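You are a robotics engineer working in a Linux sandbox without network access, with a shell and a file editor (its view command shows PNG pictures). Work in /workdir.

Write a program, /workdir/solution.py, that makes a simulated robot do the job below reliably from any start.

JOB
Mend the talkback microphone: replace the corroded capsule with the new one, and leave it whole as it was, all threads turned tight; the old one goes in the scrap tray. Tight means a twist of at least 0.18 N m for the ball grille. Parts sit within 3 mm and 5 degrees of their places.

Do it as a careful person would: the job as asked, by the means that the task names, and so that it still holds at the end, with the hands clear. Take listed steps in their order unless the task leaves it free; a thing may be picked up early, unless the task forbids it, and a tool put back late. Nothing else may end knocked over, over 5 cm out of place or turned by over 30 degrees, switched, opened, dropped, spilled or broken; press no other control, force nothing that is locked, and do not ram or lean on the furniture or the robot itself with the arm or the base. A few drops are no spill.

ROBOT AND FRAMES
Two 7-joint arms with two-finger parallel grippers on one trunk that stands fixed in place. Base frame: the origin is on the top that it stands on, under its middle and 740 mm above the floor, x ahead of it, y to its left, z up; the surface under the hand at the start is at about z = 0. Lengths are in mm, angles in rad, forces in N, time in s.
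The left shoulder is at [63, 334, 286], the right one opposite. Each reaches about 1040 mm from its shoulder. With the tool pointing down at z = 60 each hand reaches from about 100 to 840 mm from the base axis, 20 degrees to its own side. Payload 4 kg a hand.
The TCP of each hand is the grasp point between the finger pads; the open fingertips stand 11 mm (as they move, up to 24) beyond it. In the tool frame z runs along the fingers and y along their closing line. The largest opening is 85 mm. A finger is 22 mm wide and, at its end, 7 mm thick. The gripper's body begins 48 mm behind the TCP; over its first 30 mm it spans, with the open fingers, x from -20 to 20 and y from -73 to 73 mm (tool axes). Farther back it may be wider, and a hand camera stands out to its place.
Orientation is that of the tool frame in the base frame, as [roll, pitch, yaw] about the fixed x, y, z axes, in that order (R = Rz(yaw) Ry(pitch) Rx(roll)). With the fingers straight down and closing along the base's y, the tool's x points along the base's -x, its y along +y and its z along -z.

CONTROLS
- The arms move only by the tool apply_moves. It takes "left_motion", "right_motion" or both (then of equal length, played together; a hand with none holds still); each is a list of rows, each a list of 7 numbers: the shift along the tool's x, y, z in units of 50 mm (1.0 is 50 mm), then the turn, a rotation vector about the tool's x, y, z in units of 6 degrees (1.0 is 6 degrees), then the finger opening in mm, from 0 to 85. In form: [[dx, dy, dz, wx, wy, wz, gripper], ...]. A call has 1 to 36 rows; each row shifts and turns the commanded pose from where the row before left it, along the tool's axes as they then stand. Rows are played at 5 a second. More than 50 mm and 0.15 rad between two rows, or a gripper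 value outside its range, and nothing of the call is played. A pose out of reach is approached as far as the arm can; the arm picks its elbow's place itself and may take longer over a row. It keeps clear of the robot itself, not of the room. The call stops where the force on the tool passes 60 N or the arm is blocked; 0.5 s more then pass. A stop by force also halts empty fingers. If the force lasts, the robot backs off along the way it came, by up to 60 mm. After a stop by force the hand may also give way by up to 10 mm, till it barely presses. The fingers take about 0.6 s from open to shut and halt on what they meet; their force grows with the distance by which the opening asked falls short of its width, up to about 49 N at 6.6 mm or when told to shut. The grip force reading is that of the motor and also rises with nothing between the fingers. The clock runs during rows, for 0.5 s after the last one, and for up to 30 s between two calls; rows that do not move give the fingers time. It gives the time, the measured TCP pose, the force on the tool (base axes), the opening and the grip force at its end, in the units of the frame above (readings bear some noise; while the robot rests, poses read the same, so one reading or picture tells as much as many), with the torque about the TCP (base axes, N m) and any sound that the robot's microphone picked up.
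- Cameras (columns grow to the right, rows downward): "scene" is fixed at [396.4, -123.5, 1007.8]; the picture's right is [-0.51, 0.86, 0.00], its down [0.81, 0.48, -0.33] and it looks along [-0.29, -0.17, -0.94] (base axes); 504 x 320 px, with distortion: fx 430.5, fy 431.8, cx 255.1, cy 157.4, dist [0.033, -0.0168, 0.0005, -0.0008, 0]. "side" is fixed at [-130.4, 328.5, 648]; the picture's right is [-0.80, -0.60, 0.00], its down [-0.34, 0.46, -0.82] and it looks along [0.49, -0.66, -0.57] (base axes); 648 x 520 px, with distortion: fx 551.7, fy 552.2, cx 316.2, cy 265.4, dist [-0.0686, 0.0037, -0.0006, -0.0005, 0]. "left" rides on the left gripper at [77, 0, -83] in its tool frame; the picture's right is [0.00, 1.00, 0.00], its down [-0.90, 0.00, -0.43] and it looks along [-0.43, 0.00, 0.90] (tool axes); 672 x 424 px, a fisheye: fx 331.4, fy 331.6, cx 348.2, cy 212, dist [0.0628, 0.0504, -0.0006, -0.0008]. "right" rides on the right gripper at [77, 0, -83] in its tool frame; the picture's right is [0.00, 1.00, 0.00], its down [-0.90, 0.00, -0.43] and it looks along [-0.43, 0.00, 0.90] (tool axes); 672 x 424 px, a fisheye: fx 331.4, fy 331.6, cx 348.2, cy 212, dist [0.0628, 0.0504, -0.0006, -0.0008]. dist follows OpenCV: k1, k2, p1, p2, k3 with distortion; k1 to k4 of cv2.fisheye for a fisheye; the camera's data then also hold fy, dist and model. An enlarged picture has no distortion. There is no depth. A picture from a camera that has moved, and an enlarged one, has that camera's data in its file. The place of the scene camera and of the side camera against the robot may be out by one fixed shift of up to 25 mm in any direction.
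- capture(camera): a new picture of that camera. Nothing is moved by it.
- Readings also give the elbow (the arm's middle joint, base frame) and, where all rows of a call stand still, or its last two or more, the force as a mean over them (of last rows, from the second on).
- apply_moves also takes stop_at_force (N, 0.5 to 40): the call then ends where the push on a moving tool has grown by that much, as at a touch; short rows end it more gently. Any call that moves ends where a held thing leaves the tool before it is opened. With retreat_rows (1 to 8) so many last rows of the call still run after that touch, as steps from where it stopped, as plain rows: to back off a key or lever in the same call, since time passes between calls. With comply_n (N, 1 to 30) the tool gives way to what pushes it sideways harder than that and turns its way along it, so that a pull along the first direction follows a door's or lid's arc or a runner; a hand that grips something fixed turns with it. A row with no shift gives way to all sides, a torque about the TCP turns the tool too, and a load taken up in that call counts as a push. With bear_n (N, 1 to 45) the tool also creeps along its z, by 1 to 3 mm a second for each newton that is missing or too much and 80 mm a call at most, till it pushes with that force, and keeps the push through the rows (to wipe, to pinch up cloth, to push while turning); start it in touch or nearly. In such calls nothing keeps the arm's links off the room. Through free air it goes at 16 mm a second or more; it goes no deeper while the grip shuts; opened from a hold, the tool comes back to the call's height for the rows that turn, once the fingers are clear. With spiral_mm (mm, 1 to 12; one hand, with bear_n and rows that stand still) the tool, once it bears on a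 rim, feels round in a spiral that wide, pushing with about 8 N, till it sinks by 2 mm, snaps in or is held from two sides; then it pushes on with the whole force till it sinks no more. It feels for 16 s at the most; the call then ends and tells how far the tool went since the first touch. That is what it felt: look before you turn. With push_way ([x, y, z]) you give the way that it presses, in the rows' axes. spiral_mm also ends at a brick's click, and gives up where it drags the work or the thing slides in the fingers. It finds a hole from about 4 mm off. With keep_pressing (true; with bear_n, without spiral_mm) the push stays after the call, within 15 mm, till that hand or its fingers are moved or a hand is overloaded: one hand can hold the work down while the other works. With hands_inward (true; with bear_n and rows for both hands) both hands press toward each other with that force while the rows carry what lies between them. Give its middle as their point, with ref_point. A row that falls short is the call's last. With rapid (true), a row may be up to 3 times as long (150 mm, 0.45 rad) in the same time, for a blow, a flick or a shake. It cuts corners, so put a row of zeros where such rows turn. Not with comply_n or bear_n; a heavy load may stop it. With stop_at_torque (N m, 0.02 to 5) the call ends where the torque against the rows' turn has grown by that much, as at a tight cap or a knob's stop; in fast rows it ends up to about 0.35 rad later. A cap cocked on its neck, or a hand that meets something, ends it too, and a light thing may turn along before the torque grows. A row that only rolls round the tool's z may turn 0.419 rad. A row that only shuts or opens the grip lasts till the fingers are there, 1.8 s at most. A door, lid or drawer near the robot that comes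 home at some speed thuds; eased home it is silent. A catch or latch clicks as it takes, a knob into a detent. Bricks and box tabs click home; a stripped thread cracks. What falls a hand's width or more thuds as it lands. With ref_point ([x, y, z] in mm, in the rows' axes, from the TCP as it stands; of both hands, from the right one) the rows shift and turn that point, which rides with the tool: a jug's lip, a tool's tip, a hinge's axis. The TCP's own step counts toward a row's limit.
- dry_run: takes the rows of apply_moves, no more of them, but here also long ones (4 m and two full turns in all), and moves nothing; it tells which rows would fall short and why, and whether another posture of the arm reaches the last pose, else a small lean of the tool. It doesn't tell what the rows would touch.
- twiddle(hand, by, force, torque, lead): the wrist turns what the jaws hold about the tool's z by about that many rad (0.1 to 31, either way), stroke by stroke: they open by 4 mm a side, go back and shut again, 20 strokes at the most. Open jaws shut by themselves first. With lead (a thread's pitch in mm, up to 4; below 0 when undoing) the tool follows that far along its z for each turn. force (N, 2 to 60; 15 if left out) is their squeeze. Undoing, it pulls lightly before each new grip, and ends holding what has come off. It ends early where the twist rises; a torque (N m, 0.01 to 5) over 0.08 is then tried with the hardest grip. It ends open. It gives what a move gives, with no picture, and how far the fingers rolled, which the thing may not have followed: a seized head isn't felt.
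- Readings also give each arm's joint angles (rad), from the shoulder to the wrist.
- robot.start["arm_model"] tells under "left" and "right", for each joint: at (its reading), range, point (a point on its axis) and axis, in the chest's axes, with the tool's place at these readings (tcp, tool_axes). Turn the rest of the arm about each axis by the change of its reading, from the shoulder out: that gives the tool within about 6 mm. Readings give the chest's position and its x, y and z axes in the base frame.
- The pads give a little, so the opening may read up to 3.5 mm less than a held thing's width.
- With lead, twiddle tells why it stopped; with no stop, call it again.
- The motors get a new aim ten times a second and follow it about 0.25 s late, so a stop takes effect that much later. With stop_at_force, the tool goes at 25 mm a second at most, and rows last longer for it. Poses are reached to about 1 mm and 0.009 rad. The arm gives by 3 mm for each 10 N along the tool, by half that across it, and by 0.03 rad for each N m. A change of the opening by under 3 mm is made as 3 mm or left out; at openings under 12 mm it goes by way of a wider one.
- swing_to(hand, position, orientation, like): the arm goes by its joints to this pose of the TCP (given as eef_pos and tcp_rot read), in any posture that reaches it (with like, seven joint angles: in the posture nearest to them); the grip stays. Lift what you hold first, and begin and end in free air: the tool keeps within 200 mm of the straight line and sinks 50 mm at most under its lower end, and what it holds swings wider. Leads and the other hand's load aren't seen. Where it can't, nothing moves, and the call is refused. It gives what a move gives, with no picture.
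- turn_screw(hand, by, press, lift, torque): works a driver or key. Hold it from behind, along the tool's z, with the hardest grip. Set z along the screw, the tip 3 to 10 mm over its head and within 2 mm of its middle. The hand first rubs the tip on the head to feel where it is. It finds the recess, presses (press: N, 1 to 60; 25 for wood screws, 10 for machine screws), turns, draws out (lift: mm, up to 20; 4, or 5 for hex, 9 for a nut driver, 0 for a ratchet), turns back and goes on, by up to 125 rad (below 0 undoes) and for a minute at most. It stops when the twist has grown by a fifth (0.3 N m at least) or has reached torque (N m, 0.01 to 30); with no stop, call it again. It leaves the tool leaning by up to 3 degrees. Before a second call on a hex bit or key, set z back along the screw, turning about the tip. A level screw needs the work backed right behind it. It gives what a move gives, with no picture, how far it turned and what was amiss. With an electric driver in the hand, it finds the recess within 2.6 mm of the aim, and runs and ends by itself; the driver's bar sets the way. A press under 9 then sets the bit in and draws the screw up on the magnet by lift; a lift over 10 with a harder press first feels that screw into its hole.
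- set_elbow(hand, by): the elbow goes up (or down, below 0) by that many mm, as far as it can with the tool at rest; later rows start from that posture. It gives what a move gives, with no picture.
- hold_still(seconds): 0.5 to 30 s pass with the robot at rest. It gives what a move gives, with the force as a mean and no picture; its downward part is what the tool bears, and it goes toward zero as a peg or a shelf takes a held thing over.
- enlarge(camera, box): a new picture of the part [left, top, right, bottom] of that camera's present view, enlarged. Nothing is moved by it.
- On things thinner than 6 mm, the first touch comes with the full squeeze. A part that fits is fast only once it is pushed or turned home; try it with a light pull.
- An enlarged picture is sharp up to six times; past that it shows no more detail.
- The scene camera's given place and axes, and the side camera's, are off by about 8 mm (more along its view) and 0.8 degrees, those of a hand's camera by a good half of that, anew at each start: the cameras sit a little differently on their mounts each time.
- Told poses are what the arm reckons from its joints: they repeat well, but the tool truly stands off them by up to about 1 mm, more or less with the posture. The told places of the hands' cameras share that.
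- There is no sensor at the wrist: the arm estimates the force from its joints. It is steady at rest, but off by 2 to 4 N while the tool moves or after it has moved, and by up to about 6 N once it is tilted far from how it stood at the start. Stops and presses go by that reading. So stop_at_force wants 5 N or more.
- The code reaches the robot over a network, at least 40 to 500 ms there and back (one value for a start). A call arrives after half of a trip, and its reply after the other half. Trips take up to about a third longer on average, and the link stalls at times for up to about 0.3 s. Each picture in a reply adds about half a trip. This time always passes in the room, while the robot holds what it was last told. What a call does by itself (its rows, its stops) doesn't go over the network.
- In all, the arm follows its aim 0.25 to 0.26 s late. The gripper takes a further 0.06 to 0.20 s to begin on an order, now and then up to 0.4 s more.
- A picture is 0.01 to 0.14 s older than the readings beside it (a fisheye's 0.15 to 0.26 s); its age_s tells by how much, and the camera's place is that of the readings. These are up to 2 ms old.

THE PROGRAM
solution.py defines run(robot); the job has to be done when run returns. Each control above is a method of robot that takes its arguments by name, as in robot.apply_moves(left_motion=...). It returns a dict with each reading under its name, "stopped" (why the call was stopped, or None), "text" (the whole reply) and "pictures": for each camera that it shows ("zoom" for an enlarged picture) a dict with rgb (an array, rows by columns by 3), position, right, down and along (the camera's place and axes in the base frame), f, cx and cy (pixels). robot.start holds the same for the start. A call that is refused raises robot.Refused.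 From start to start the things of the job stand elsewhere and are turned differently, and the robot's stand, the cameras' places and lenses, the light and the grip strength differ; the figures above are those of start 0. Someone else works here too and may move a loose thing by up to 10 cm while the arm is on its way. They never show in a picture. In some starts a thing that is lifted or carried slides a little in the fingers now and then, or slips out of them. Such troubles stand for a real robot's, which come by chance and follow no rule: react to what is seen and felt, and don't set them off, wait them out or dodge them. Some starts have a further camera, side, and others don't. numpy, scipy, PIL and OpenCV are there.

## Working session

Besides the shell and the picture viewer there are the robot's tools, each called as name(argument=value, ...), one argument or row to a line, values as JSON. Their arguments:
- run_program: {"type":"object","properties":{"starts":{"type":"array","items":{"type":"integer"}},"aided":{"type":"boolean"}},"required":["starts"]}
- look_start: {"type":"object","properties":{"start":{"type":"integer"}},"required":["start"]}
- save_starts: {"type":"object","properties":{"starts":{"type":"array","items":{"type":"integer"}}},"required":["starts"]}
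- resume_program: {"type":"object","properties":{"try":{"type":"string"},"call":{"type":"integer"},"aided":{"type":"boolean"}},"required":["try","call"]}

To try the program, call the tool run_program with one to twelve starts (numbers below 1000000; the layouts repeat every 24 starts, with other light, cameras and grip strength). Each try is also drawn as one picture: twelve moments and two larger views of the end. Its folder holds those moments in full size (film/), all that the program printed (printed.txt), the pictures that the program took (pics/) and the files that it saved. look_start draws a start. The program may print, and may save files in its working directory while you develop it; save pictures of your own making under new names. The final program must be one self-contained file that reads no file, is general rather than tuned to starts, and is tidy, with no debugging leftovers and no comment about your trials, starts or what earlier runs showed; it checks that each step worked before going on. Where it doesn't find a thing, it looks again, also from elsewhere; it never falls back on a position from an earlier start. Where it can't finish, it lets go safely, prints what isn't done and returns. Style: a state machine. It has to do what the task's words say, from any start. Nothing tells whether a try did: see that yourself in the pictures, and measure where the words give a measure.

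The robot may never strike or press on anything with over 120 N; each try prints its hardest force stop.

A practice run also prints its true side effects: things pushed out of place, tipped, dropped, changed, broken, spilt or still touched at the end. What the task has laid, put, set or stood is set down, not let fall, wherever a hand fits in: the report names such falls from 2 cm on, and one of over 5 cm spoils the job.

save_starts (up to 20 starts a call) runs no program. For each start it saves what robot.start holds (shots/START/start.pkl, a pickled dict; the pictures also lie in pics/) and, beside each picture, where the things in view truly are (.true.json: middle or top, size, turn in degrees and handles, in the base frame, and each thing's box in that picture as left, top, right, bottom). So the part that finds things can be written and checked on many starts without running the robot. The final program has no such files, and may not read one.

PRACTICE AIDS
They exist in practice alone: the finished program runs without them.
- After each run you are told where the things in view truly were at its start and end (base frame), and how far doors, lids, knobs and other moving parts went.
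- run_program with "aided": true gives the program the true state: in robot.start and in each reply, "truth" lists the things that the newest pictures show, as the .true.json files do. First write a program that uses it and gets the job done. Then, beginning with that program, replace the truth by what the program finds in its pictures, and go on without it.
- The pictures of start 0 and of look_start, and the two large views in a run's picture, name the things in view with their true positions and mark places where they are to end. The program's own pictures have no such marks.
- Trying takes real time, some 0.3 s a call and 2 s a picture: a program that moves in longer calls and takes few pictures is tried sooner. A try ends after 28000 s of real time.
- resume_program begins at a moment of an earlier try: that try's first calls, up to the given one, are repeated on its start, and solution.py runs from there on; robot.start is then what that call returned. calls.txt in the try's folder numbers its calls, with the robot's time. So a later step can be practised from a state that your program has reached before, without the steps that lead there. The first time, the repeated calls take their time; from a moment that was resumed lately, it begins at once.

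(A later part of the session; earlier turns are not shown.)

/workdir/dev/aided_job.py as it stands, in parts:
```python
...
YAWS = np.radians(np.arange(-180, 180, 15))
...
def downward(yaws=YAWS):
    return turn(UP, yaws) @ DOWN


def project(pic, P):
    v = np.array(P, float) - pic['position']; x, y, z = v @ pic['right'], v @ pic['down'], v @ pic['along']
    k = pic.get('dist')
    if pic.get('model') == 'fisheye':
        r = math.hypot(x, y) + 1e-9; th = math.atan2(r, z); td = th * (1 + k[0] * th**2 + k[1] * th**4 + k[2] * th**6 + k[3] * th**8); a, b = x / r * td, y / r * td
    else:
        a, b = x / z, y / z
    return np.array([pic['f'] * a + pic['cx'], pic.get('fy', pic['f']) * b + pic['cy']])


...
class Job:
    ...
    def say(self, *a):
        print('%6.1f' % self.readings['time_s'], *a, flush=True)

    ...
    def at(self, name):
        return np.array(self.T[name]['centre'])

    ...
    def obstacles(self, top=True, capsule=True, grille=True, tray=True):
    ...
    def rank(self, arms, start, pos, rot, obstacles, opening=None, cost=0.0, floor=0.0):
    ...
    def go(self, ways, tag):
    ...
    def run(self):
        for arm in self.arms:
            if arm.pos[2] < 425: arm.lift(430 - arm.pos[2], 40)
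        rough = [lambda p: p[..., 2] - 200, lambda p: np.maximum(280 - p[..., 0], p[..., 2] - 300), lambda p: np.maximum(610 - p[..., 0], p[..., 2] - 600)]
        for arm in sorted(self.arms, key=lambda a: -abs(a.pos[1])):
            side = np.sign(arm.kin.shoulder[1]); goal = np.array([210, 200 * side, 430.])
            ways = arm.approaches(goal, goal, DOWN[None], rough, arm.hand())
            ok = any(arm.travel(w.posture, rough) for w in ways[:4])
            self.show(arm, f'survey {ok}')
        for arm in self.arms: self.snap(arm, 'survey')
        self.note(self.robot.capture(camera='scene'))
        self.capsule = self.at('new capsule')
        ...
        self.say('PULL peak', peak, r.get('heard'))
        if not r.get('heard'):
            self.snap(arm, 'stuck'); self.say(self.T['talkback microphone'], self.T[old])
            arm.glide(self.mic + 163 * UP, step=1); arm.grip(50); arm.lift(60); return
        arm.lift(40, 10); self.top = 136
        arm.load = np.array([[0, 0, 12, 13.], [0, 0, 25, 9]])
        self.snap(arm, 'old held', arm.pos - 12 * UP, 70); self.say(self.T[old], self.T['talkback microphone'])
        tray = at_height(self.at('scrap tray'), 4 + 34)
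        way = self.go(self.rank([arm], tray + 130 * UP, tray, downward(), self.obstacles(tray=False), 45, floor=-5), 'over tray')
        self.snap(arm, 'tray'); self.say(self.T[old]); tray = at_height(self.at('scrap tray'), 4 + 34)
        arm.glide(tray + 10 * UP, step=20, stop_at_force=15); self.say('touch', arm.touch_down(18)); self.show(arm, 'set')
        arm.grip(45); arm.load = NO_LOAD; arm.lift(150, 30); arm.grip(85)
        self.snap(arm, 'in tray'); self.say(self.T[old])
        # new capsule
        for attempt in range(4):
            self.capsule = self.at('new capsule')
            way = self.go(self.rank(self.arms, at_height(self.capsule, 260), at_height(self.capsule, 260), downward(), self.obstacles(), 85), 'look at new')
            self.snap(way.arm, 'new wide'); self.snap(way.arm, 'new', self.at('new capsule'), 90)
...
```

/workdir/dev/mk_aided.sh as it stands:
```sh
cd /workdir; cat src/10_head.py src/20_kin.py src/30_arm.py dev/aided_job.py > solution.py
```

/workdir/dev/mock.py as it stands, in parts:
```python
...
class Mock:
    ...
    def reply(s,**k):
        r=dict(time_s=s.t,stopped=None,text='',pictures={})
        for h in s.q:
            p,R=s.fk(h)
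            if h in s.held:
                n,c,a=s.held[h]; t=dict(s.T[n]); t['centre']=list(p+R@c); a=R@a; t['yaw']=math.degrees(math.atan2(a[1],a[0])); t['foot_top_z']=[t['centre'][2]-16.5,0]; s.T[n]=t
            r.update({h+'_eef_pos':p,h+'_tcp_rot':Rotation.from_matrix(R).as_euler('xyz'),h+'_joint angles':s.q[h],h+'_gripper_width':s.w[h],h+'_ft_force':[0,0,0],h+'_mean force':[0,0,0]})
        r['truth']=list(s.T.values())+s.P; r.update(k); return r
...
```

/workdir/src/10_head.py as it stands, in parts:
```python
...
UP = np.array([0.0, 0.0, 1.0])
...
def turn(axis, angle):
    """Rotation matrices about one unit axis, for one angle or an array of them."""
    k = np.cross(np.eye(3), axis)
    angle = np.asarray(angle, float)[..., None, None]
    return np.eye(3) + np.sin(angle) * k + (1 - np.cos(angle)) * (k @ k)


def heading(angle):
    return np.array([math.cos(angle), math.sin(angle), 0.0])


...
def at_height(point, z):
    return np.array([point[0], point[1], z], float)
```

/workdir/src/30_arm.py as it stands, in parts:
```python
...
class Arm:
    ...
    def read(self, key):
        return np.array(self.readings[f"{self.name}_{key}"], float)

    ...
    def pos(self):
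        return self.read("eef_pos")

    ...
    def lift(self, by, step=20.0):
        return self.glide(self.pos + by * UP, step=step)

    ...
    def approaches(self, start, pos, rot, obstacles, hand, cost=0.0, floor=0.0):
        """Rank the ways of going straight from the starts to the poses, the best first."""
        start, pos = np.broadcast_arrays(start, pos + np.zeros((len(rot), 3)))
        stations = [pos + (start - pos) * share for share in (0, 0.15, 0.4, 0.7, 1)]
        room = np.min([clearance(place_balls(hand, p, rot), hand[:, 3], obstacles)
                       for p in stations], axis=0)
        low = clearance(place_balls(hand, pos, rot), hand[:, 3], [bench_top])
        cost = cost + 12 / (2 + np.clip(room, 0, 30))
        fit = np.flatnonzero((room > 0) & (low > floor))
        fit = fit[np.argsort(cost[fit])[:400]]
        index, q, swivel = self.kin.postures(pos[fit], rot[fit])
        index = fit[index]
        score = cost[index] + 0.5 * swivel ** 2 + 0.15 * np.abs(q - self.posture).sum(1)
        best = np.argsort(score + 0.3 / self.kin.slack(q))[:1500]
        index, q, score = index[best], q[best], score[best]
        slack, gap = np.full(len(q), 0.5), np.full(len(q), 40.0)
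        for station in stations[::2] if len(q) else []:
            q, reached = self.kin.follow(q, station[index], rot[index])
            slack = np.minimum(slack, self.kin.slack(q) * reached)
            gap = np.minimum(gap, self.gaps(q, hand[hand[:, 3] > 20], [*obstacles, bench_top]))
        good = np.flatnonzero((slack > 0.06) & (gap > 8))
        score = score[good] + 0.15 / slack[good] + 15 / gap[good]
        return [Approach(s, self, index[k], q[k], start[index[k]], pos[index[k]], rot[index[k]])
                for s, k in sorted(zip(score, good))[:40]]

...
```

```bash
cd /workdir && sed -i 's/hand\[hand\[:, 3\] > 20\]/hand[hand[:, 2] < -65]/' src/30_arm.py && sed -i "s/t\['centre'\]=list(p+R@c)/t['centre']=(p+R@c).round(1).tolist()/" dev/mock.py && sh dev/mk_aided.sh; python3 dev/mock.py 3 | grep -v "{'name" | cut -c1-200
```

```text
===== 3
  24.4 survey True left p [210. 200. 430.] F [0. 0. 0.] w 85.0 q [ 0.71 -0.27  0.    1.69  0.    1.72  2.43] 
  28.0 survey True right p [ 210. -200.  430.] F [0. 0. 0.] w 85.0 q [ 0.71 -0.27  0.    1.69  0.    1.72  2.43] 
  37.0 parked left p [130. 680. 430.] F [0. 0. 0.] w 85.0 q [-1.38  0.11  0.    1.35 -0.    1.68  2.42] 
  40.7 over mic score 1.50 index 14 right p [255. 150. 270.] F [0. 0. 0.] w 85.0 q [ 1.18  0.53  0.    1.27 -0.    1.35  2.48] 
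  45.7 cal right p [255. 150. 330.] F [0. 0. 0.] w 85.0 q [ 1.67  0.62  0.99  1.13 -0.51  1.63 -1.33] 
  49.1 cal right p [255. 150. 250.] F [0. 0. 0.] w 85.0 q [ 1.51  0.57  0.57  1.33 -0.31  1.33  0.27] 
  50.1 cal end right p [255. 150. 250.] F [0. 0. 0.] w 85.0 q [ 1.55  0.59  0.64  1.33 -0.35  1.34  0.03] 
  53.5 down right p [255. 150. 163.] F [0. 0. 0.] w 85.0 q [ 1.54  0.67  0.6   1.48 -0.4   1.11  0.08] (None, 'pop')
  93.5 undo right p [255. 150. 163.] F [0. 0. 0.] w 52.4 q [ 1.54  0.67  0.6   1.48 -0.4   1.11  0.08] ('x', None)
  95.7 lift right p [255. 150. 218.] F [0. 0. 0.] w 52.4 q [ 1.55  0.61  0.63  1.39 -0.36  1.25  0.05] (None, 'pop')
  97.1 weigh [0. 0. 0.]
  97.1    moved ball grille [255.0, 150.0, 156.0] -> [255.0, 150.0, 211.0] -89.99999999999969 0
 103.4 grille spot score 4.64 index 128 right p [320. -60. 126.] F [0. 0. 0.] w 52.4 q [ 1.36  0.49  0.77  2.03 -0.47  0.8  -0.31] 
 103.4    moved ball grille [255.0, 150.0, 211.0] -> [320.0, -60.0, 119.0] -143.72660646623763 0
 108.4 touch False
 108.4 set right p [320. -60.  28.] F [0. 0. 0.] w 52.4 q [ 1.2   0.69  0.56  2.11 -0.71  0.54 -0.11] 
 111.2    moved ball grille [320.0, -60.0, 119.0] -> [320.0, -60.0, 21.0] -143.72660646630416 0
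 116.1 over old score 2.01 index 2 right p [255. 150. 250.] F [0. 0. 0.] w 85.0 q [ 1.51  0.57  0.58  1.33 -0.31  1.33 -0.41] 
 118.9 down right p [255. 150. 163.] F [0. 0. 0.] w 50.0 q [ 1.5   0.66  0.55  1.48 -0.36  1.1  -0.36] (None, 'pop')
 120.1 grip 22.8
 122.9   pull 0 163.99999999999045 [0. 0. 0.] pop None
 122.9 PULL peak 0 pop
 124.5    moved corroded capsule [255.0, 150.0, 145.5] -> [255.0, 150.0, 186.5] 4.3576848068668415e-13 None
 128.0 over tray score 1.75 index 0 right p [210. -46. 168.] F [0. 0. 0.] w 22.8 q [ 1.89  0.32  1.02  2.14 -0.36  0.87 -0.65] 
 128.0    moved corroded capsule [255.0, 150.0, 186.5] -> [210.0, -46.0, 150.5] -30.000000010783193 None
 133.4 touch False
 133.4 set right p [210. -46.  30.] F [0. 0. 0.] w 22.8 q [ 1.53  0.63  0.61  2.28 -0.86  0.46 -0.21] 
 137.6    moved corroded capsule [210.0, -46.0, 150.5] -> [210.0, -46.0, 12.5] -30.000000011575036 None
 144.1 look at new score 1.66 index 2 right p [197. 270. 260.] F [0. 0. 0.] w 85.0 q [ 1.5   0.81  0.44  0.82 -0.31  1.56 -0.67] 
 144.1 direct [np.float64(4.9), np.float64(5.0), np.float64(5.1)]
 157.1 over new score 4.95 index 2 right p [190.93 257.61  98.13] F [0. 0. 0.] w 85.0 q [ 1.33  0.79  0.    1.37 -0.05  0.84  1.88] 
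 161.9 down right p [190.59 267.34  28.81] F [0. 0. 0.] w 40.0 q [ 1.33  0.92 -0.    1.38 -0.06  0.72  1.88] (None, 'pop')
 163.1 grip 22.8
 163.1 gripped right p [190.59 267.34  28.81] F [0. 0. 0.] w 22.8 q [ 1.33  0.92 -0.    1.38 -0.06  0.72  1.88] 
 165.1    moved new capsule [197.0, 270.0, 12.0] -> [197.3, 260.3, 101.3] 1.9999999999980884 90
 176.5 over socket score 2.85 index 7 right p [259.52 133.11 199.  ] F [0. 0. 0.] w 22.8 q [ 0.53  1.   -0.    2.23  1.31 -1.6   0.09] 
 176.5    moved new capsule [197.3, 260.3, 101.3] -> [255.2, 149.5, 192.5] 63.23943330052423 90
 176.5 err [-0.2  0.5  0. ]
 178.9    moved new capsule [255.2, 149.5, 192.5] -> [255.0, 150.0, 157.5] 63.130347328146776 90
 182.9 touch False
 182.9 inserted 16.0 right p [259.32 133.61 148.  ] F [0. 0. 0.] w 22.8 q [ 0.53  1.15  0.    2.18  1.31 -1.62  0.18] 
 182.9    moved new capsule [255.0, 150.0, 157.5] -> [255.0, 150.0, 141.5] 63.12447249720083 90
 195.5 over seat score 2.65 index 15 right p [255. 150. 250.] F [0. 0. 0.] w 85.0 q [ 1.74  0.7   1.05  1.34  2.54 -1.44  0.07] 
 201.9 touch False
 201.9 on top right p [255. 150. 180.] F [0. 0. 0.] w 0.0 q [ 1.73  0.77  1.01  1.47  2.48 -1.27  0.13] 
 204.7   press 0 179.2999999997312 [0. 0. 0.] pop None
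 210.8 over grille score 1.68 index 13 right p [320. -60. 150.] F [0. 0. 0.] w 85.0 q [ 1.4   0.44  0.82  2.    2.72 -0.87 -0.1 ] 
 214.6 down right p [320. -60.  35.] F [0. 0. 0.] w 85.0 q [ 1.22  0.67  0.58  2.11  2.44 -0.56  0.14] (None, 'pop')
 215.8 grip 52.4
 222.4 grille over mic score 1.62 index 14 right p [255. 150. 225.] F [0. 0. 0.] w 52.4 q [ 1.74  0.72  1.04  1.39  2.52 -1.38 -0.17] 
 222.4    moved ball grille [320.0, -60.0, 21.0] -> [255.0, 150.0, 211.0] -128.726606465752 0
 229.0 touch False
 229.0 on thread right p [255. 150. 160.] F [0. 0. 0.] w 52.4 q [ 1.73  0.79  0.99  1.49  2.46 -1.23 -0.12] 
 269.0 do right p [255. 150. 160.] F [0. 0. 0.] w 52.4 q [ 1.73  0.79  0.99  1.49  2.46 -1.23 -0.12] ('x', None)
 269.0 ['']
 272.0    moved ball grille [255.0, 150.0, 211.0] -> [255.0, 150.0, 146.0] -128.72660646575204 0
 281.9 parked right p [ 130. -680.  430.] F [0. 0. 0.] w 85.0 q [-0.26  0.37  1.67  1.38  2.76 -1.78 -0.24] 
END 3 sim 282 cpu 4.1 swings 32/workdir/solution.py:655: UserWarning: Gimbal lock detected. Setting third angle to zero since it is not possible to uniquely determine all angles.
  way = self.go(self.inserts(arm, held_face, held_axis), 'over socket')
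/workdir/solution.py:308: UserWarning: Gimbal lock detected. Setting third angle to zero since it is not possible to uniquely determine all angles.
  reply = getattr(self.robot, control)(**arguments)
```

```bash
cd /workdir && python3 -W ignore dev/mock.py 0 25 2 4 5 6 7 8 9 10 35 12 13 14 15 16 17 18 19 20 21 22 23 | grep -E "=====|END|TROUBLE|MOCK|direct|fail|False p|relay|over new|over socket|over mic|grille spot" | cut -c1-150
```

```text
===== 0
   MOCK: falls short left [543.15 -22.56 398.99] [ 0.63  0.88  0.06  0.16 -0.06  2.09  2.52]
  44.6 over mic score 1.57 index 10 left p [ 255. -250.  270.] F [0. 0. 0.] w 85.0 q [ 1.24  0.78  0.    0.8  -0.    1.56  2.42] 
 112.6 grille spot score 4.10 index 1 left p [ 120. -220.  126.] F [0. 0. 0.] w 52.4 q [ 1.73  0.77  0.5   1.39 -0.39  1.08 -1.96] 
TROUBLE no way: over tray
END 0 sim 133 cpu 1.7 swings 16
===== 25
  41.0 over mic score 1.57 index 14 right p [255. 250. 270.] F [0. 0. 0.] w 85.0 q [ 1.25  0.79  0.    0.8  -0.    1.56  2.42] 
 105.3 grille spot score 3.49 index 16 right p [120. 180. 126.] F [0. 0. 0.] w 52.4 q [ 1.78  0.7   0.54  1.55 -0.4   1.01 -1.12] 
 151.5 direct [np.float64(5.0), np.float64(5.3), np.float64(5.6)]
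 156.0 over new score 4.98 index 1 left p [316.1  423.78  95.71] F [0. 0. 0.] w 85.0 q [-0.36  0.32 -0.    2.36  0.    0.47  2.22] 
 173.1 over socket score 2.61 index 17 left p [258.68 263.72 199.  ] F [0. 0. 0.] w 22.8 q [-1.21  1.2  -0.73  2.1  -0.33  1.28  2.53] 
 230.8 grille over mic score 1.24 index 23 right p [255. 250. 225.] F [0. 0. 0.] w 52.4 q [ 1.24  0.8   0.    0.92 -0.    1.43 -1.51] 
END 25 sim 292 cpu 3.7 swings 35
===== 2
  39.0 over mic score 1.57 index 14 right p [255. 250. 270.] F [0. 0. 0.] w 85.0 q [ 1.25  0.79  0.    0.8  -0.    1.56  2.42] 
 102.6 grille spot score 3.60 index 9 right p [120. 200. 126.] F [0. 0. 0.] w 52.4 q [ 1.75  0.74  0.52  1.47 -0.4   1.04 -0.36] 
 149.8 direct []
 153.1 over new score 2.41 index 14 left p [286.71 542.87  93.79] F [0. 0. 0.] w 85.0 q [-0.97  0.45  0.16  2.22 -0.64  0.7   2.46] 
 164.6 relay score 4.52 index 11 left p [120.43 599.75  98.01] F [0. 0. 0.] w 22.8 q [-1.6   0.44  0.1   2.22 -0.47  0.76  2.6 ] 
 175.7 direct [np.float64(3.1), np.float64(3.3), np.float64(3.3)]
 179.0 over new score 3.10 index 2 left p [131.72 607.29  98.13] F [0. 0. 0.] w 85.0 q [-1.3   0.4  -0.02  2.19  0.07  0.68  1.75] 
 195.1 over socket score 2.45 index 18 left p [255.   267.48 199.  ] F [0. 0. 0.] w 22.8 q [-1.43  1.21 -0.72  2.25 -0.38  1.11  2.61] 
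 252.0 grille over mic score 1.32 index 23 right p [255. 250. 225.] F [0. 0. 0.] w 52.4 q [ 1.43  0.81  0.46  0.93 -0.33  1.46 -1.33] 
END 2 sim 313 cpu 6.5 swings 40
===== 4
  43.7 over mic score 1.57 index 14 right p [255. 250. 270.] F [0. 0. 0.] w 85.0 q [ 1.24  0.78  0.    0.8  -0.    1.56  2.42] 
 105.2 grille spot score 3.54 index 2 right p [140. 180. 126.] F [0. 0. 0.] w 52.4 q [ 1.41  0.66 -0.    1.52  0.    0.95  0.16] 
 158.2 direct []
 165.8 over new score 7.54 index 4 left p [303.44 411.83  83.7 ] F [0. 0. 0.] w 85.0 q [-1.79  0.93 -1.01  2.39  0.19  0.4   1.43] 
 178.1 relay score 4.85 index 70 left p [117.95 570.39 100.89] F [0. 0. 0.] w 22.8 q [-1.91  0.78 -0.49  1.89  0.05  1.2   2.39] 
 190.5 direct [np.float64(4.1), np.float64(4.3), np.float64(4.5)]
 193.5 over new score 4.14 index 2 left p [133.79 560.46  98.13] F [0. 0. 0.] w 85.0 q [-1.26  0.33 -0.12  2.35  0.22  0.59  2.  ] 
 208.8 over socket score 2.29 index 17 left p [259.52 266.89 199.  ] F [0. 0. 0.] w 22.8 q [-1.22  1.2  -0.73  2.09 -0.33  1.29  2.52] 
 268.7 grille over mic score 1.24 index 4 right p [255. 250. 225.] F [0. 0. 0.] w 52.4 q [ 1.24  0.8   0.    0.92 -0.    1.42 -0.2 ] 
END 4 sim 334 cpu 8.4 swings 42
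===== 5
  41.3 over mic score 1.57 index 14 right p [255. 250. 270.] F [0. 0. 0.] w 85.0 q [ 1.25  0.79  0.    0.8  -0.    1.56  2.42] 
 104.9 grille spot score 3.55 index 9 right p [120. 200. 126.] F [0. 0. 0.] w 52.4 q [ 1.75  0.74  0.52  1.47 -0.4   1.04 -0.36] 
 155.4 direct [np.float64(2.4), np.float64(2.5), np.float64(2.5)]
 167.7 over new score 2.39 index 7 left p [333.65 557.8   93.79] F [0. 0. 0.] w 85.0 q [-0.8   0.63  0.02  1.81 -0.16  1.03 -0.27] 
 192.1 over socket score 2.37 index 17 left p [259.27 265.95 205.01] F [0. 0. 0.] w 22.8 q [-1.03  0.75 -0.49  2.17 -0.47  1.28  2.69] 
 245.7 grille over mic score 1.21 index 2 right p [255. 250. 225.] F [0. 0. 0.] w 52.4 q [ 1.24  0.8   0.    0.92 -0.    1.42 -0.72] 
END 5 sim 308 cpu 5.3 swings 41
===== 6
  40.5 over mic score 1.54 index 14 right p [205. 200. 270.] F [0. 0. 0.] w 85.0 q [ 1.3   0.61  0.    1.13 -0.    1.4   2.36] 
 106.6 grille spot score 4.21 index 0 right p [280. -80. 126.] F [0. 0. 0.] w 52.4 q [ 1.51  0.43  0.88  2.16 -0.49  0.76 -0.31] 
 158.6 direct [np.float64(7.9), np.float64(7.9), np.float64(8.0)]
 180.0 over new score 6.04 index 35 right p [214.1  301.78  98.91] F [0. 0. 0.] w 85.0 q [ 1.58  0.86  0.46  1.32 -0.48  0.81 -0.52] 
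 204.8 relay score 7.12 index 549 right p [ 303.44 -510.    101.03] F [0. 0. 0.] w 22.8 q [-0.67  0.48  0.01  2.04 -0.04  0.86  2.26] 
 215.9 direct [np.float64(2.5), np.float64(2.6), np.float64(2.6)]
 227.5 over new score 2.50 index 10 right p [ 300.   -551.01   88.59] F [0. 0. 0.] w 85.0 q [-0.98  0.68  0.04  1.85 -0.33  1.1  -0.33] 
 249.7 over socket score 2.44 index 7 right p [209.26 184.1  208.51] F [0. 0. 0.] w 0.0 q [ 0.85  0.52 -0.02  2.2   1.24 -0.85 -0.45] 
   MOCK: falls short right [148.99 628.24 304.63] [ 1.35  1.32  0.44  0.02  2.16 -0.89 -2.51]
   MOCK: falls short right [147.94 631.41 305.26] [ 1.34  1.36  0.47 -0.07  2.16 -0.91 -2.57]
   MOCK: falls short right [144.77 632.3  303.78] [ 1.37  1.3   0.45  0.08  2.13 -0.86 -2.48]
 322.4 grille over mic score 1.80 index 9 right p [205. 200. 225.] F [0. 0. 0.] w 52.4 q [ 1.78  0.77  0.98  1.25  2.52 -1.43 -1.64] 
END 6 sim 382 cpu 9.7 swings 56
===== 7
  40.6 over mic score 1.54 index 14 right p [205. 200. 270.] F [0. 0. 0.] w 85.0 q [ 1.3   0.6   0.    1.13 -0.    1.4   2.36] 
 101.6 grille spot score 3.86 index 2 right p [120. 100. 126.] F [0. 0. 0.] w 52.4 q [ 1.43  0.51 -0.    1.82  0.    0.81  0.14] 
 151.6 direct []
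 155.8 over new score 3.74 index 27 left p [283.5  466.11  95.71] F [0. 0. 0.] w 85.0 q [-1.29  0.49 -0.97  2.37  0.74  0.61  2.87] 
 169.6 relay score 5.47 index 14 left p [323.25 505.63  95.71] F [0. 0. 0.] w 22.8 q [-1.21  0.54 -0.84  2.21  0.66  0.67  2.  ] 
 180.9 direct [np.float64(3.7), np.float64(3.7), np.float64(3.8)]
 193.2 over new score 3.65 index 5 left p [320.4  525.18  98.6 ] F [0. 0. 0.] w 85.0 q [-1.3   0.58 -0.68  2.07  0.24  0.74 -0.54] 
 212.9 over socket score 2.79 index 6 left p [205.   180.98 202.35] F [0. 0. 0.] w 0.0 q [-1.66 -0.97 -2.71  1.74  0.25  1.75 -2.68] 
   MOCK: falls short left [173.06  97.64 244.44] [-1.6  -0.98 -2.74  1.46  0.21  2.05 -2.67]
   MOCK: falls short left [171.46  93.48 246.54] [-1.59 -0.98 -2.74  1.45  0.21  2.06 -2.67]
   MOCK: falls short left [171.46  93.48 245.54] [-1.59 -0.98 -2.74  1.45  0.21  2.06 -2.67]
   MOCK: falls short left [171.46  93.48 245.54] [-1.59 -0.98 -2.74  1.45  0.21  2.06 -2.67]
   MOCK: falls short left [171.46  85.03 248.46] [-1.6  -0.99 -2.74  1.41  0.21  2.09 -2.66]
   MOCK: falls short left [171.46  85.03 265.13] [-1.6  -0.96 -2.74  1.41  0.22  2.12 -2.65]
   MOCK: falls short left [171.46  85.03 265.13] [-1.6  -0.96 -2.74  1.41  0.22  2.12 -2.65]
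 277.8 grille over mic score 1.23 index 6 right p [205. 200. 225.] F [0. 0. 0.] w 52.4 q [ 1.3   0.63  0.    1.23 -0.    1.28  0.27] 
END 7 sim 339 cpu 7.0 swings 45
===== 8
  41.1 over mic score 1.57 index 14 right p [255. 250. 270.] F [0. 0. 0.] w 85.0 q [ 1.25  0.78  0.    0.8  -0.    1.56  2.42] 
 102.6 grille spot score 3.54 index 2 right p [140. 180. 126.] F [0. 0. 0.] w 52.4 q [ 1.41  0.66 -0.    1.52  0.    0.96  0.16] 
 152.6 direct [np.float64(3.6), np.float64(3.7), np.float64(3.7)]
 174.3 over new score 3.56 index 1 left p [308.51 550.66  95.71] F [0. 0. 0.] w 85.0 q [-0.73  0.41 -0.    2.18  0.    0.56 -2.47] 
 189.1 over socket score 2.48 index 18 left p [255.   264.21 199.  ] F [0. 0. 0.] w 22.8 q [-0.61  1.04  0.38  2.29 -0.72  1.68 -2.8 ] 
 249.9 grille over mic score 1.23 index 4 right p [255. 250. 225.] F [0. 0. 0.] w 52.4 q [ 1.24  0.8   0.    0.92 -0.    1.43 -0.2 ] 
END 8 sim 315 cpu 4.6 swings 40
===== 9
  35.7 over mic score 1.57 index 14 right p [255. 250. 270.] F [0. 0. 0.] w 85.0 q [ 1.25  0.79  0.    0.8  -0.    1.56  2.42] 
  98.2 grille spot score 3.56 index 9 right p [120. 200. 126.] F [0. 0. 0.] w 52.4 q [ 1.75  0.74  0.52  1.47 -0.4   1.04 -0.36] 
 149.9 direct [np.float64(4.9), np.float64(5.2), np.float64(5.2)]
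 158.5 over new score 4.94 index 8 left p [212.28 484.24  96.23] F [0. 0. 0.] w 85.0 q [-0.75  0.46 -0.02  2.21  0.06  0.85  0.45] 
 177.1 over socket score 2.23 index 17 left p [260.12 269.11 206.2 ] F [0. 0. 0.] w 22.8 q [-1.03  0.75 -0.5   2.17 -0.46  1.29  2.69] 
 230.7 grille over mic score 1.21 index 2 right p [255. 250. 225.] F [0. 0. 0.] w 52.4 q [ 1.24  0.8   0.    0.92 -0.    1.43 -0.72] 
END 9 sim 292 cpu 4.8 swings 36
===== 10
  40.6 over mic score 1.54 index 14 right p [205. 200. 270.] F [0. 0. 0.] w 85.0 q [ 1.3   0.61  0.    1.13 -0.    1.4   2.36] 
 103.3 grille spot score 4.34 index 18 right p [120. 120. 126.] F [0. 0. 0.] w 52.4 q [ 1.43  0.55 -0.    1.75  0.    0.84  0.13] 
 144.5 direct []
 153.8 over new score 2.52 index 27 right p [253.46 312.68  95.71] F [0. 0. 0.] w 85.0 q [ 1.28  1.07 -0.    0.78  0.    1.3   1.97] 
 170.9 relay score 6.51 index 274 right p [ 303.25 -105.63   95.71] F [0. 0. 0.] w 22.8 q [ 0.74  0.41 -0.    2.18  0.    0.55  1.35] 
 185.0 direct [np.float64(4.1), np.float64(4.2), np.float64(4.3)]
 199.6 over new score 4.09 index 1 right p [ 303.25 -105.63   95.71] F [0. 0. 0.] w 85.0 q [ 0.74  0.41 -0.    2.18  0.    0.55 -1.79] 
 222.0 over socket score 3.11 index 7 right p [208.68 186.28 199.  ] F [0. 0. 0.] w 22.8 q [ 0.76  1.01 -0.    2.26  1.08 -1.63  0.11] 
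 277.7 grille over mic score 1.21 index 5 right p [205. 200. 225.] F [0. 0. 0.] w 52.4 q [ 1.3   0.63  0.    1.23 -0.    1.28  0.01] 
END 10 sim 339 cpu 12.0 swings 46
===== 35
  41.2 over mic score 1.57 index 14 right p [255. 250. 270.] F [0. 0. 0.] w 85.0 q [ 1.25  0.79  0.    0.8  -0.    1.56  2.42] 
 104.1 grille spot score 3.39 index 34 right p [140. 160. 126.] F [0. 0. 0.] w 52.4 q [ 1.41  0.63 -0.    1.6   0.    0.92  0.16] 
 157.2 direct [np.float64(6.8), np.float64(6.9), np.float64(7.0)]
 169.0 over new score 6.83 index 5 left p [316.77 391.09  98.6 ] F [0. 0. 0.] w 85.0 q [-0.26  0.33  0.29  2.38 -0.57  0.59 -0.1 ] 
 190.6 over socket score 2.55 index 17 left p [259.92 268.38 202.35] F [0. 0. 0.] w 22.8 q [-0.7   0.84 -0.    2.14  2.54 -1.53 -0.09] 
 258.1 grille over mic score 1.26 index 5 right p [255. 250. 225.] F [0. 0. 0.] w 52.4 q [ 1.25  0.8   0.    0.92 -0.    1.43  0.06] 
END 35 sim 325 cpu 5.8 swings 42
===== 12
  38.4 over mic score 1.57 index 14 right p [255. 250. 270.] F [0. 0. 0.] w 85.0 q [ 1.25  0.79  0.    0.8  -0.    1.56  2.42] 
 102.0 grille spot score 3.58 index 9 right p [120. 200. 126.] F [0. 0. 0.] w 52.4 q [ 1.75  0.74  0.52  1.47 -0.4   1.04 -0.36] 
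 151.9 direct [np.float64(2.6), np.float64(2.7), np.float64(2.8)]
 160.9 over new score 2.62 index 7 left p [236.18 570.11  93.79] F [0. 0. 0.] w 85.0 q [-0.84  0.55 -0.02  2.    0.15  0.93  0.22] 
 181.5 over socket score 2.44 index 17 left p [259.27 265.95 205.01] F [0. 0. 0.] w 22.8 q [-1.03  0.75 -0.49  2.17 -0.47  1.28  2.69] 
 235.3 grille over mic score 1.21 index 2 right p [255. 250. 225.] F [0. 0. 0.] w 52.4 q [ 1.24  0.8   0.    0.92 -0.    1.43 -0.72] 
END 12 sim 297 cpu 4.9 swings 37
===== 13
  41.3 over mic score 1.57 index 14 right p [255. 250. 270.] F [0. 0. 0.] w 85.0 q [ 1.25  0.79  0.    0.8  -0.    1.56  2.42] 
 103.8 grille spot score 3.53 index 25 right p [120. 180. 126.] F [0. 0. 0.] w 52.4 q [ 1.78  0.7   0.54  1.55 -0.4   1.01 -0.33] 
 150.9 direct [np.float64(3.5), np.float64(3.5), np.float64(3.6)]
 162.4 over new score 3.45 index 4 left p [297.6  557.88  96.19] F [0. 0. 0.] w 85.0 q [-0.59  0.36  0.37  2.32  2.5  -0.45  1.46] 
 180.3 over socket score 2.12 index 17 left p [259.08 265.21 201.78] F [0. 0. 0.] w 22.8 q [-0.69  0.84 -0.    2.15  2.54 -1.52 -0.09] 
 241.9 grille over mic score 1.24 index 3 right p [255. 250. 225.] F [0. 0. 0.] w 52.4 q [ 1.24  0.8   0.    0.92 -0.    1.43 -0.46] 
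END 13 sim 303 cpu 4.0 swings 38
===== 14
  39.1 over mic score 1.57 index 14 right p [255. 250. 270.] F [0. 0. 0.] w 85.0 q [ 1.25  0.78  0.    0.8  -0.    1.56  2.42] 
 102.0 grille spot score 3.39 index 34 right p [140. 160. 126.] F [0. 0. 0.] w 52.4 q [ 1.41  0.63 -0.    1.6   0.    0.92  0.16] 
 152.1 direct [np.float64(2.4), np.float64(2.6), np.float64(2.6)]
 163.6 over new score 2.43 index 7 left p [245.38 575.22  93.79] F [0. 0. 0.] w 85.0 q [-0.94  0.57  0.    1.94 -0.02  0.98 -0.02] 
 185.1 over socket score 2.33 index 17 left p [259.27 265.95 205.01] F [0. 0. 0.] w 22.8 q [-1.03  0.75 -0.49  2.17 -0.47  1.28  2.69] 
 244.4 grille over mic score 1.26 index 5 right p [255. 250. 225.] F [0. 0. 0.] w 52.4 q [ 1.24  0.8   0.    0.92 -0.    1.43  0.07] 
END 14 sim 306 cpu 5.3 swings 38
===== 15
  41.3 over mic score 1.57 index 14 right p [255. 250. 270.] F [0. 0. 0.] w 85.0 q [ 1.25  0.79  0.    0.8  -0.    1.56  2.42] 
 105.5 grille spot score 3.49 index 24 right p [120. 180. 126.] F [0. 0. 0.] w 52.4 q [ 1.78  0.7   0.54  1.55 -0.4   1.01 -1.12] 
 150.1 direct [np.float64(2.4), np.float64(2.5), np.float64(2.5)]
 162.6 over new score 2.42 index 10 left p [259.27 600.61  88.59] F [0. 0. 0.] w 85.0 q [-1.24  0.65  0.06  1.92 -0.47  1.01 -0.44] 
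 185.1 over socket score 2.29 index 17 left p [259.26 265.9  208.51] F [0. 0. 0.] w 22.8 q [-1.05  0.6  -0.58  2.2  -0.45  1.22  2.6 ] 
 238.3 grille over mic score 1.24 index 23 right p [255. 250. 225.] F [0. 0. 0.] w 52.4 q [ 1.24  0.8   0.    0.92 -0.    1.43 -1.51] 
END 15 sim 302 cpu 4.2 swings 36
===== 16
  41.2 over mic score 1.57 index 14 right p [255. 250. 270.] F [0. 0. 0.] w 85.0 q [ 1.25  0.78  0.    0.8  -0.    1.56  2.42] 
 104.8 grille spot score 3.75 index 9 right p [120. 200. 126.] F [0. 0. 0.] w 52.4 q [ 1.75  0.73  0.52  1.47 -0.4   1.04 -0.36] 
 152.1 direct [np.float64(2.6), np.float64(2.7), np.float64(2.8)]
 161.5 over new score 2.55 index 7 left p [273.48 567.55  93.79] F [0. 0. 0.] w 85.0 q [-0.76  0.58 -0.02  1.92  0.12  0.98  0.19] 
 182.4 over socket score 2.34 index 17 left p [259.27 265.95 205.01] F [0. 0. 0.] w 22.8 q [-1.03  0.75 -0.49  2.17 -0.47  1.28  2.69] 
 238.6 grille over mic score 1.32 index 23 right p [255. 250. 225.] F [0. 0. 0.] w 52.4 q [ 1.43  0.81  0.46  0.93 -0.33  1.45 -1.33] 
END 16 sim 299 cpu 4.9 swings 38
===== 17
  41.2 over mic score 1.57 index 14 right p [255. 250. 270.] F [0. 0. 0.] w 85.0 q [ 1.25  0.78  0.    0.8  -0.    1.56  2.42] 
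 102.7 grille spot score 3.54 index 2 right p [140. 180. 126.] F [0. 0. 0.] w 52.4 q [ 1.41  0.66 -0.    1.52  0.    0.96  0.16] 
 151.9 direct [np.float64(3.0), np.float64(3.0), np.float64(3.1)]
 159.8 over new score 3.01 index 8 left p [274.93 528.55  96.23] F [0. 0. 0.] w 85.0 q [-0.63  0.55 -0.03  2.    0.18  0.95  0.63] 
 179.5 over socket score 2.24 index 17 left p [260.12 269.11 206.2 ] F [0. 0. 0.] w 22.8 q [-1.03  0.75 -0.5   2.17 -0.46  1.29  2.69] 
 238.1 grille over mic score 1.23 index 4 right p [255. 250. 225.] F [0. 0. 0.] w 52.4 q [ 1.24  0.8   0.    0.92 -0.    1.43 -0.2 ] 
END 17 sim 301 cpu 5.0 swings 36
===== 18
  41.9 over mic score 1.57 index 14 right p [255. 250. 270.] F [0. 0. 0.] w 85.0 q [ 1.25  0.79  0.    0.8  -0.    1.56  2.42] 
 106.1 grille spot score 3.49 index 16 right p [120. 180. 126.] F [0. 0. 0.] w 52.4 q [ 1.78  0.7   0.54  1.55 -0.4   1.01 -1.12] 
 151.4 direct [np.float64(4.0), np.float64(4.3), np.float64(4.3)]
 155.5 over new score 4.04 index 1 left p [315.88 460.    95.71] F [0. 0. 0.] w 85.0 q [-1.16  0.51 -0.91  2.29  0.71  0.64  2.2 ] 
 171.1 over socket score 2.42 index 17 left p [258.68 263.72 199.  ] F [0. 0. 0.] w 22.8 q [-1.21  1.2  -0.73  2.09 -0.33  1.28  2.53] 
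 227.5 grille over mic score 1.24 index 23 right p [255. 250. 225.] F [0. 0. 0.] w 52.4 q [ 1.24  0.8   0.    0.92 -0.    1.43 -1.51] 
END 18 sim 289 cpu 2.9 swings 32
===== 19
  41.5 over mic score 1.57 index 14 right p [255. 250. 270.] F [0. 0. 0.] w 85.0 q [ 1.25  0.79  0.    0.8  -0.    1.56  2.42] 
 104.0 grille spot score 3.58 index 9 right p [120. 200. 126.] F [0. 0. 0.] w 52.4 q [ 1.75  0.74  0.52  1.47 -0.4   1.04 -0.36] 
 151.8 direct []
 158.1 over new score 2.77 index 27 left p [326.38 462.76  95.71] F [0. 0. 0.] w 85.0 q [-1.3   0.72 -1.22  2.26  0.96  0.86  2.77] 
 169.3 relay score 4.91 index 2 left p [163.25 605.63  95.71] F [0. 0. 0.] w 22.8 q [-1.88  0.52 -0.89  2.27  0.69  0.65  2.57] 
 181.6 direct [np.float64(2.2), np.float64(2.3), np.float64(2.4)]
 192.9 over new score 2.20 index 7 left p [178.23 631.57  93.79] F [0. 0. 0.] w 85.0 q [-1.17  0.6  -0.01  1.89  0.05  1.    0.08] 
 212.7 over socket score 2.34 index 17 left p [259.27 265.95 205.01] F [0. 0. 0.] w 0.0 q [-1.03  0.75 -0.49  2.17 -0.47  1.28  2.69] 
 281.2 grille over mic score 1.21 index 2 right p [255. 250. 225.] F [0. 0. 0.] w 52.4 q [ 1.24  0.8   0.    0.92 -0.    1.43 -0.72] 
END 19 sim 344 cpu 6.2 swings 40
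===== 20
  38.1 over mic score 1.57 index 14 right p [255. 250. 270.] F [0. 0. 0.] w 85.0 q [ 1.25  0.79  0.    0.8  -0.    1.56  2.42] 
 101.0 grille spot score 3.39 index 34 right p [140. 160. 126.] F [0. 0. 0.] w 52.4 q [ 1.41  0.63 -0.    1.6   0.    0.92  0.16] 
 151.4 direct [np.float64(4.8), np.float64(5.0), np.float64(5.4)]
 155.8 over new score 4.83 index 0 left p [179.5  555.85  98.13] F [0. 0. 0.] w 85.0 q [-2.    0.52 -1.    2.35  0.55  0.59  2.85] 
 170.6 over socket score 2.48 index 18 left p [255.   267.48 199.  ] F [0. 0. 0.] w 22.8 q [-1.43  1.21 -0.72  2.25 -0.38  1.11  2.61] 
 231.7 grille over mic score 1.26 index 5 right p [255. 250. 225.] F [0. 0. 0.] w 52.4 q [ 1.24  0.8   0.    0.92 -0.    1.43  0.07] 
END 20 sim 294 cpu 4.4 swings 36
===== 21
  35.8 over mic score 1.57 index 14 right p [255. 250. 270.] F [0. 0. 0.] w 85.0 q [ 1.25  0.79  0.    0.8  -0.    1.56  2.42] 
 100.0 grille spot score 3.49 index 16 right p [120. 180. 126.] F [0. 0. 0.] w 52.4 q [ 1.78  0.7   0.54  1.55 -0.4   1.01 -1.12] 
 147.8 direct [np.float64(4.7), np.float64(4.9), np.float64(5.0)]
 156.2 over new score 4.69 index 8 left p [225.   480.07  96.23] F [0. 0. 0.] w 85.0 q [-0.7   0.46 -0.01  2.19  0.06  0.86  0.44] 
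 174.9 over socket score 2.24 index 17 left p [260.12 269.11 206.2 ] F [0. 0. 0.] w 22.8 q [-1.03  0.75 -0.5   2.17 -0.46  1.29  2.69] 
 229.7 grille over mic score 1.24 index 23 right p [255. 250. 225.] F [0. 0. 0.] w 52.4 q [ 1.25  0.8   0.    0.92 -0.    1.43 -1.51] 
END 21 sim 291 cpu 4.5 swings 33
===== 22
  41.0 over mic score 1.57 index 14 right p [255. 250. 270.] F [0. 0. 0.] w 85.0 q [ 1.25  0.79  0.    0.8  -0.    1.56  2.42] 
 104.6 grille spot score 3.55 index 9 right p [120. 200. 126.] F [0. 0. 0.] w 52.4 q [ 1.75  0.74  0.52  1.47 -0.4   1.04 -0.36] 
 153.6 direct []
TROUBLE no way: over new
END 22 sim 154 cpu 2.3 swings 20
===== 23
   MOCK: falls short right [452.53  81.31 430.  ] [ 0.82  0.77  0.07  0.3  -0.06  2.07  2.35]
  45.0 over mic score 1.57 index 14 right p [255. 250. 270.] F [0. 0. 0.] w 85.0 q [ 1.25  0.79  0.    0.8  -0.    1.56  2.42] 
 106.5 grille spot score 3.55 index 2 right p [140. 180. 126.] F [0. 0. 0.] w 52.4 q [ 1.41  0.66 -0.    1.52  0.    0.96  0.16] 
 155.3 direct [np.float64(6.9), np.float64(7.0), np.float64(7.0)]
 174.0 over new score 6.93 index 0 left p [287.29 556.06  98.13] F [0. 0. 0.] w 85.0 q [-0.84  0.44  0.04  2.12 -0.17  0.7  -2.14] 
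 188.1 over socket score 2.36 index 18 left p [255.   267.48 199.  ] F [0. 0. 0.] w 22.8 q [-0.62  1.04  0.38  2.28 -0.71  1.68 -2.8 ] 
 249.7 grille over mic score 1.23 index 4 right p [255. 250. 225.] F [0. 0. 0.] w 52.4 q [ 1.25  0.8   0.    0.92 -0.    1.43 -0.2 ] 
END 23 sim 315 cpu 4.3 swings 40
```

```bash
cd /workdir && python3 - <<'EOF'
s=open('dev/aided_job.py').read()
s=s.replace('''        for arm in self.arms:
            if arm.pos[2] < 425: arm.lift(430 - arm.pos[2], 40)
''','''        for arm in self.arms:
            if arm.pos[2] < 350: arm.lift(350 - arm.pos[2], 40)
''')
s=s.replace('''        way = self.go(self.rank([arm], tray + 130 * UP, tray, downward(), self.obstacles(tray=False), 45, floor=-5), 'over tray')
''','''        rot, lean = leaning((0, 12, 24)); pos = tray - 34 * UP - 28 * rot[:, :, 2] + 6 * UP
        way = self.go(self.rank([arm], pos + 130 * UP, pos, rot, self.obstacles(tray=False), 45, 6 * lean, floor=-5), 'over tray')
''')
s=s.replace("self.say(self.T[old]); tray = at_height(self.at('scrap tray'), 4 + 34)","self.say(self.T[old]); tray = at_height(self.at('scrap tray'), 4 + 34) - tray + way.pos")
s=s.replace('''def project(''','''def leaning(angles, yaws=YAWS[::2]):
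    table = [(a, d) for a in np.radians(angles) for d in (YAWS[::3] if a else [0])]
    rot = np.concatenate([turn(heading(d), a) @ downward(yaws) for a, d in table])
    return rot, np.repeat(np.array(table)[:, 0], len(yaws))


def project(''')
open('dev/aided_job.py','w').write(s)
EOF
sh dev/mk_aided.sh; python3 -W ignore dev/mock.py 0 23 | grep -E "=====|END|TROUBLE|MOCK|fail|False p|over tray" | cut -c1-150
```

```text
===== 0
 132.9 over tray score 4.02 index 109 left p [ 254.   -430.61  165.58] F [0. 0. 0.] w 22.8 q [ 1.28  1.01  0.02  0.77 -0.17  0.97 -1.73] 
END 0 sim 329 cpu 9.4 swings 40
===== 23
 125.9 over tray score 1.39 index 2 right p [215.  55. 168.] F [0. 0. 0.] w 22.8 q [ 1.18  0.41 -0.    1.83  0.    0.9  -0.14] 
END 23 sim 310 cpu 4.5 swings 39
```

run_program(
  starts=[5],
  aided=true,
)

```text
start 5: the program crashed; ended at 23 s after 9 calls; force stops 0; side effects: none; picture: runs/013_start5/film.png
truly, at the start (base frame, mm): new capsule middle [320.0, 524.0, 12.0], turned -112.0 degrees; ball grille middle [255.0, 250.0, 156.0], turned -90.0 degrees; scrap top [233.0, 59.0, 4.0], turned -84.0 degrees; microphone leaflet middle [419.0, 222.0, 143.0], turned -93.0 degrees; blue patch plug middle [380.0, -136.0, 7.0], turned 2.0 degrees; scrap tray middle [233.0, 59.0, 13.0], turned -84.0 degrees; maple block middle [660.0, -40.0, 135.0], turned 90.0 degrees; blue patch plug middle [340.0, -136.0, 7.0], turned 2.0 degrees; purple patch plug middle [420.0, -136.0, 7.0], turned 2.0 degrees; yellow patch plug middle [300.0, -136.0, 7.0], turned 2.0 degrees; purple patch plug middle [460.0, -136.0, 7.0], turned 2.0 degrees; yellow patch plug middle [260.0, -136.0, 7.0], turned 2.0 degrees; green patch plug middle [340.0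, 635.0, 7.0], turned -178.0 degrees; green patch plug middle [380.0, 635.0, 7.0], turned -178.0 degrees; red patch plug middle [300.0, 635.0, 7.0], turned -178.0 degrees; capsule board middle [236.0, 447.0, 7.0], turned -90.0 degrees
truly, at the end (base frame, mm): new capsule middle [320.0, 524.0, 12.0], turned -112.0 degrees; ball grille middle [255.0, 250.0, 156.0], turned -90.0 degrees; scrap top [233.0, 59.0, 4.0], turned -84.0 degrees; microphone leaflet middle [419.0, 222.0, 143.0], turned -93.0 degrees; talkback microphone middle [255.0, 250.0, 68.0], turned -90.0 degrees; yellow patch plug middle [260.0, -136.0, 7.0], turned 2.0 degrees; yellow patch plug middle [300.0, -136.0, 7.0], turned 2.0 degrees; yellow patch lead middle [280.0, -259.0, 3.0]; blue patch plug middle [340.0, -136.0, 7.0], turned 2.0 degrees; scrap tray middle [233.0, 59.0, 13.0], turned -84.0 degrees
truly, parts that move: fret press ram slides from 0 (shut) to 25 (open) mm: 0 at the start, 0 to 0 on the way, 0 at the end
  20.0 survey True left p [210.5 200.  430.1] F [2.6 0.6 1.5] w 85.2 q [ 0.72 -0.27  0.01  1.69  0.    1.72  2.43] 
  22.4 survey True right p [ 209.6 -199.9  429.9] F [1.4 3.3 0.9] w 85.2 q [ 0.68 -0.27 -0.02  1.69 -0.01  1.72  2.44] 
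Traceback (most recent call last):
  File "solution.py", line 735, in run
    Job(robot).run()
    ~~~~~~~~~~~~~~^^
  File "solution.py", line 565, in run
    for arm in self.arms: self.snap(arm, 'survey')
                          ~~~~~~~~~^^^^^^^^^^^^^^^
  File "solution.py", line 503, in snap
    self.log.append(dict(tag=tag, hand=arm.name, pic=p, pos=arm.pos, rot=arm.rot, width=arm.width, truth=r.get('truth'), all=dict(self.T), time=r['time_s']))
                                                                                                                                                ~^^^^^^^^^^
KeyError: 'time_s'
```

```bash
cd /workdir && sed -i "s/time=r\['time_s'\]/time=self.readings['time_s']/" dev/aided_job.py && sh dev/mk_aided.sh
```

```text
(no output)
```

run_program(
  starts=[5],
  aided=true,
)

```text
start 5: the program ran to its end; ended at 403 s after 142 calls; force stops 0; side effects: none; picture: runs/014_start5/film.png
truly, at the start (base frame, mm): new capsule middle [320.0, 524.0, 12.0], turned -112.0 degrees; ball grille middle [255.0, 250.0, 156.0], turned -90.0 degrees; scrap top [233.0, 59.0, 4.0], turned -84.0 degrees; microphone leaflet middle [419.0, 222.0, 143.0], turned -93.0 degrees; blue patch plug middle [380.0, -136.0, 7.0], turned 2.0 degrees; scrap tray middle [233.0, 59.0, 13.0], turned -84.0 degrees; maple block middle [660.0, -40.0, 135.0], turned 90.0 degrees; blue patch plug middle [340.0, -136.0, 7.0], turned 2.0 degrees; purple patch plug middle [420.0, -136.0, 7.0], turned 2.0 degrees; yellow patch plug middle [300.0, -136.0, 7.0], turned 2.0 degrees; purple patch plug middle [460.0, -136.0, 7.0], turned 2.0 degrees; yellow patch plug middle [260.0, -136.0, 7.0], turned 2.0 degrees; green patch plug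 middle [340.0, 635.0, 7.0], turned -178.0 degrees; green patch plug middle [380.0, 635.0, 7.0], turned -178.0 degrees; red patch plug middle [300.0, 635.0, 7.0], turned -178.0 degrees; capsule board middle [236.0, 447.0, 7.0], turned -90.0 degrees
truly, at the end (base frame, mm): new capsule middle [256.0, 247.0, 146.0], turned 74.0 degrees; ball grille middle [104.0, 141.0, 28.0], turned -91.0 degrees; corroded capsule middle [233.0, 58.0, 21.0], turned 60.0 degrees; scrap top [233.0, 59.0, 4.0], turned -84.0 degrees; red patch plug middle [260.0, 635.0, 7.0], turned -178.0 degrees
truly, parts that move: fret press ram slides from 0 (shut) to 25 (open) mm: 0 at the start, 0 to 0 on the way, 0 at the end
   press 0 187.1 [-0.36 -0.15  4.42] None None
 337.3   press 1 187.1 [-0.27  0.01  4.44] None None
 338.5   press 2 187.0 [-2.03  1.12  8.92] None None
 339.7   press 3 187.0 [-3.99  0.42 14.46] None None
 340.9   press 4 187.0 [-4.01  0.5  14.4 ] None None
 342.0   press 5 186.9 [-6.06  0.23 17.92] None None
 343.2   press 6 186.8 [-6.28  1.73 22.85] None None
 344.4   press 7 186.8 [-6.3   1.75 22.86] None None
 345.6   press 8 186.7 [-7.91  0.7  27.91] None None
 346.8   press 9 186.7 [-7.51  1.19 27.91] None None
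 348.0   press 10 185.7 [-11.39   2.41  33.68] snap None
 351.2    moved new capsule [256.0, 247.0, 147.0] -> [256.0, 247.0, 146.0] 74.0 0
 351.2 {'name': 'new capsule', 'centre': [256.0, 247.0, 146.0], 'size': [23.0, 23.0, 33.0], 'yaw': 74.0, 'tilt': 0, 'foot_top_z': [129.0, 162.0]}
 354.9 parked left p [129.4 680.  430.2] F [ 0.  -2.5 -0.3] w 85.2 q [-1.37  0.11  0.02  1.35 -0.01  1.69  2.69] 
 366.1 over grille score 3.38 index 15 right p [139.4 198.8 149.5] F [1.8 0.8 2. ] w 85.2 q [ 1.38  0.68 -0.07  1.42  0.05  1.05  2.46] 
 372.3 down right p [140.  198.6  35.9] F [1.2 0.6 0.6] w 85.2 q [ 1.39  0.84 -0.05  1.52  0.06  0.79  2.46] (None, None)
 373.9 grip 0.0
 381.5 grille over mic score 1.21 index 14 right p [255.9 247.6 224.1] F [-0.3 -1.   1.5] w 0.0 q [ 1.24  0.79 -0.    0.94  0.    1.41  2.42] 
 381.5    moved ball grille [140.0, 199.0, 28.0] -> [104.0, 141.0, 28.0] -91.0 0
 381.5 {'name': 'ball grille', 'centre': [104.0, 141.0, 28.0], 'size': [53.0, 53.0, 56.0], 'yaw': -91.0, 'tilt': 0, 'foot_top_z': [0.0, 56.0]} {'name': 'talkback microphone', 'centre': [256.0, 247.0, 68.0], 'size': [120.0, 120.0, 136.0], 'yaw': 60.0, 'tilt': 0, 'foot_top_z': [0.0, 136.0]}
 386.2 touch True
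 386.2 on thread right p [256.3 246.4 186.7] F [ 2.7 -0.8  2.8] w 0.0 q [ 1.23  0.81 -0.02  1.02  0.02  1.31  2.42] 
 388.3 do right p [256.4 246.5 186.7] F [ 2.7 -0.3  2.3] w 0.0 q [ 1.23  0.81 -0.02  1.02  0.02  1.31  2.42] ('the jaws are shut, and hold nothing', None)
 388.3 ['fingers rolled: 0.0', 'strokes: 0', 'stopped: the jaws are shut, and hold nothing']
 391.9 {'name': 'ball grille', 'centre': [104.0, 141.0, 28.0], 'size': [53.0, 53.0, 56.0], 'yaw': -91.0, 'tilt': 0, 'foot_top_z': [0.0, 56.0]} {'name': 'talkback microphone', 'centre': [256.0, 247.0, 68.0], 'size': [120.0, 120.0, 136.0], 'yaw': 60.0, 'tilt': 0, 'foot_top_z': [0.0, 136.0]}
 402.9 parked right p [ 130.  -679.9  429.5] F [1.5 0.7 1.1] w 84.8 q [-1.35  0.1   0.04  1.36 -0.01  1.68  2.43]
```

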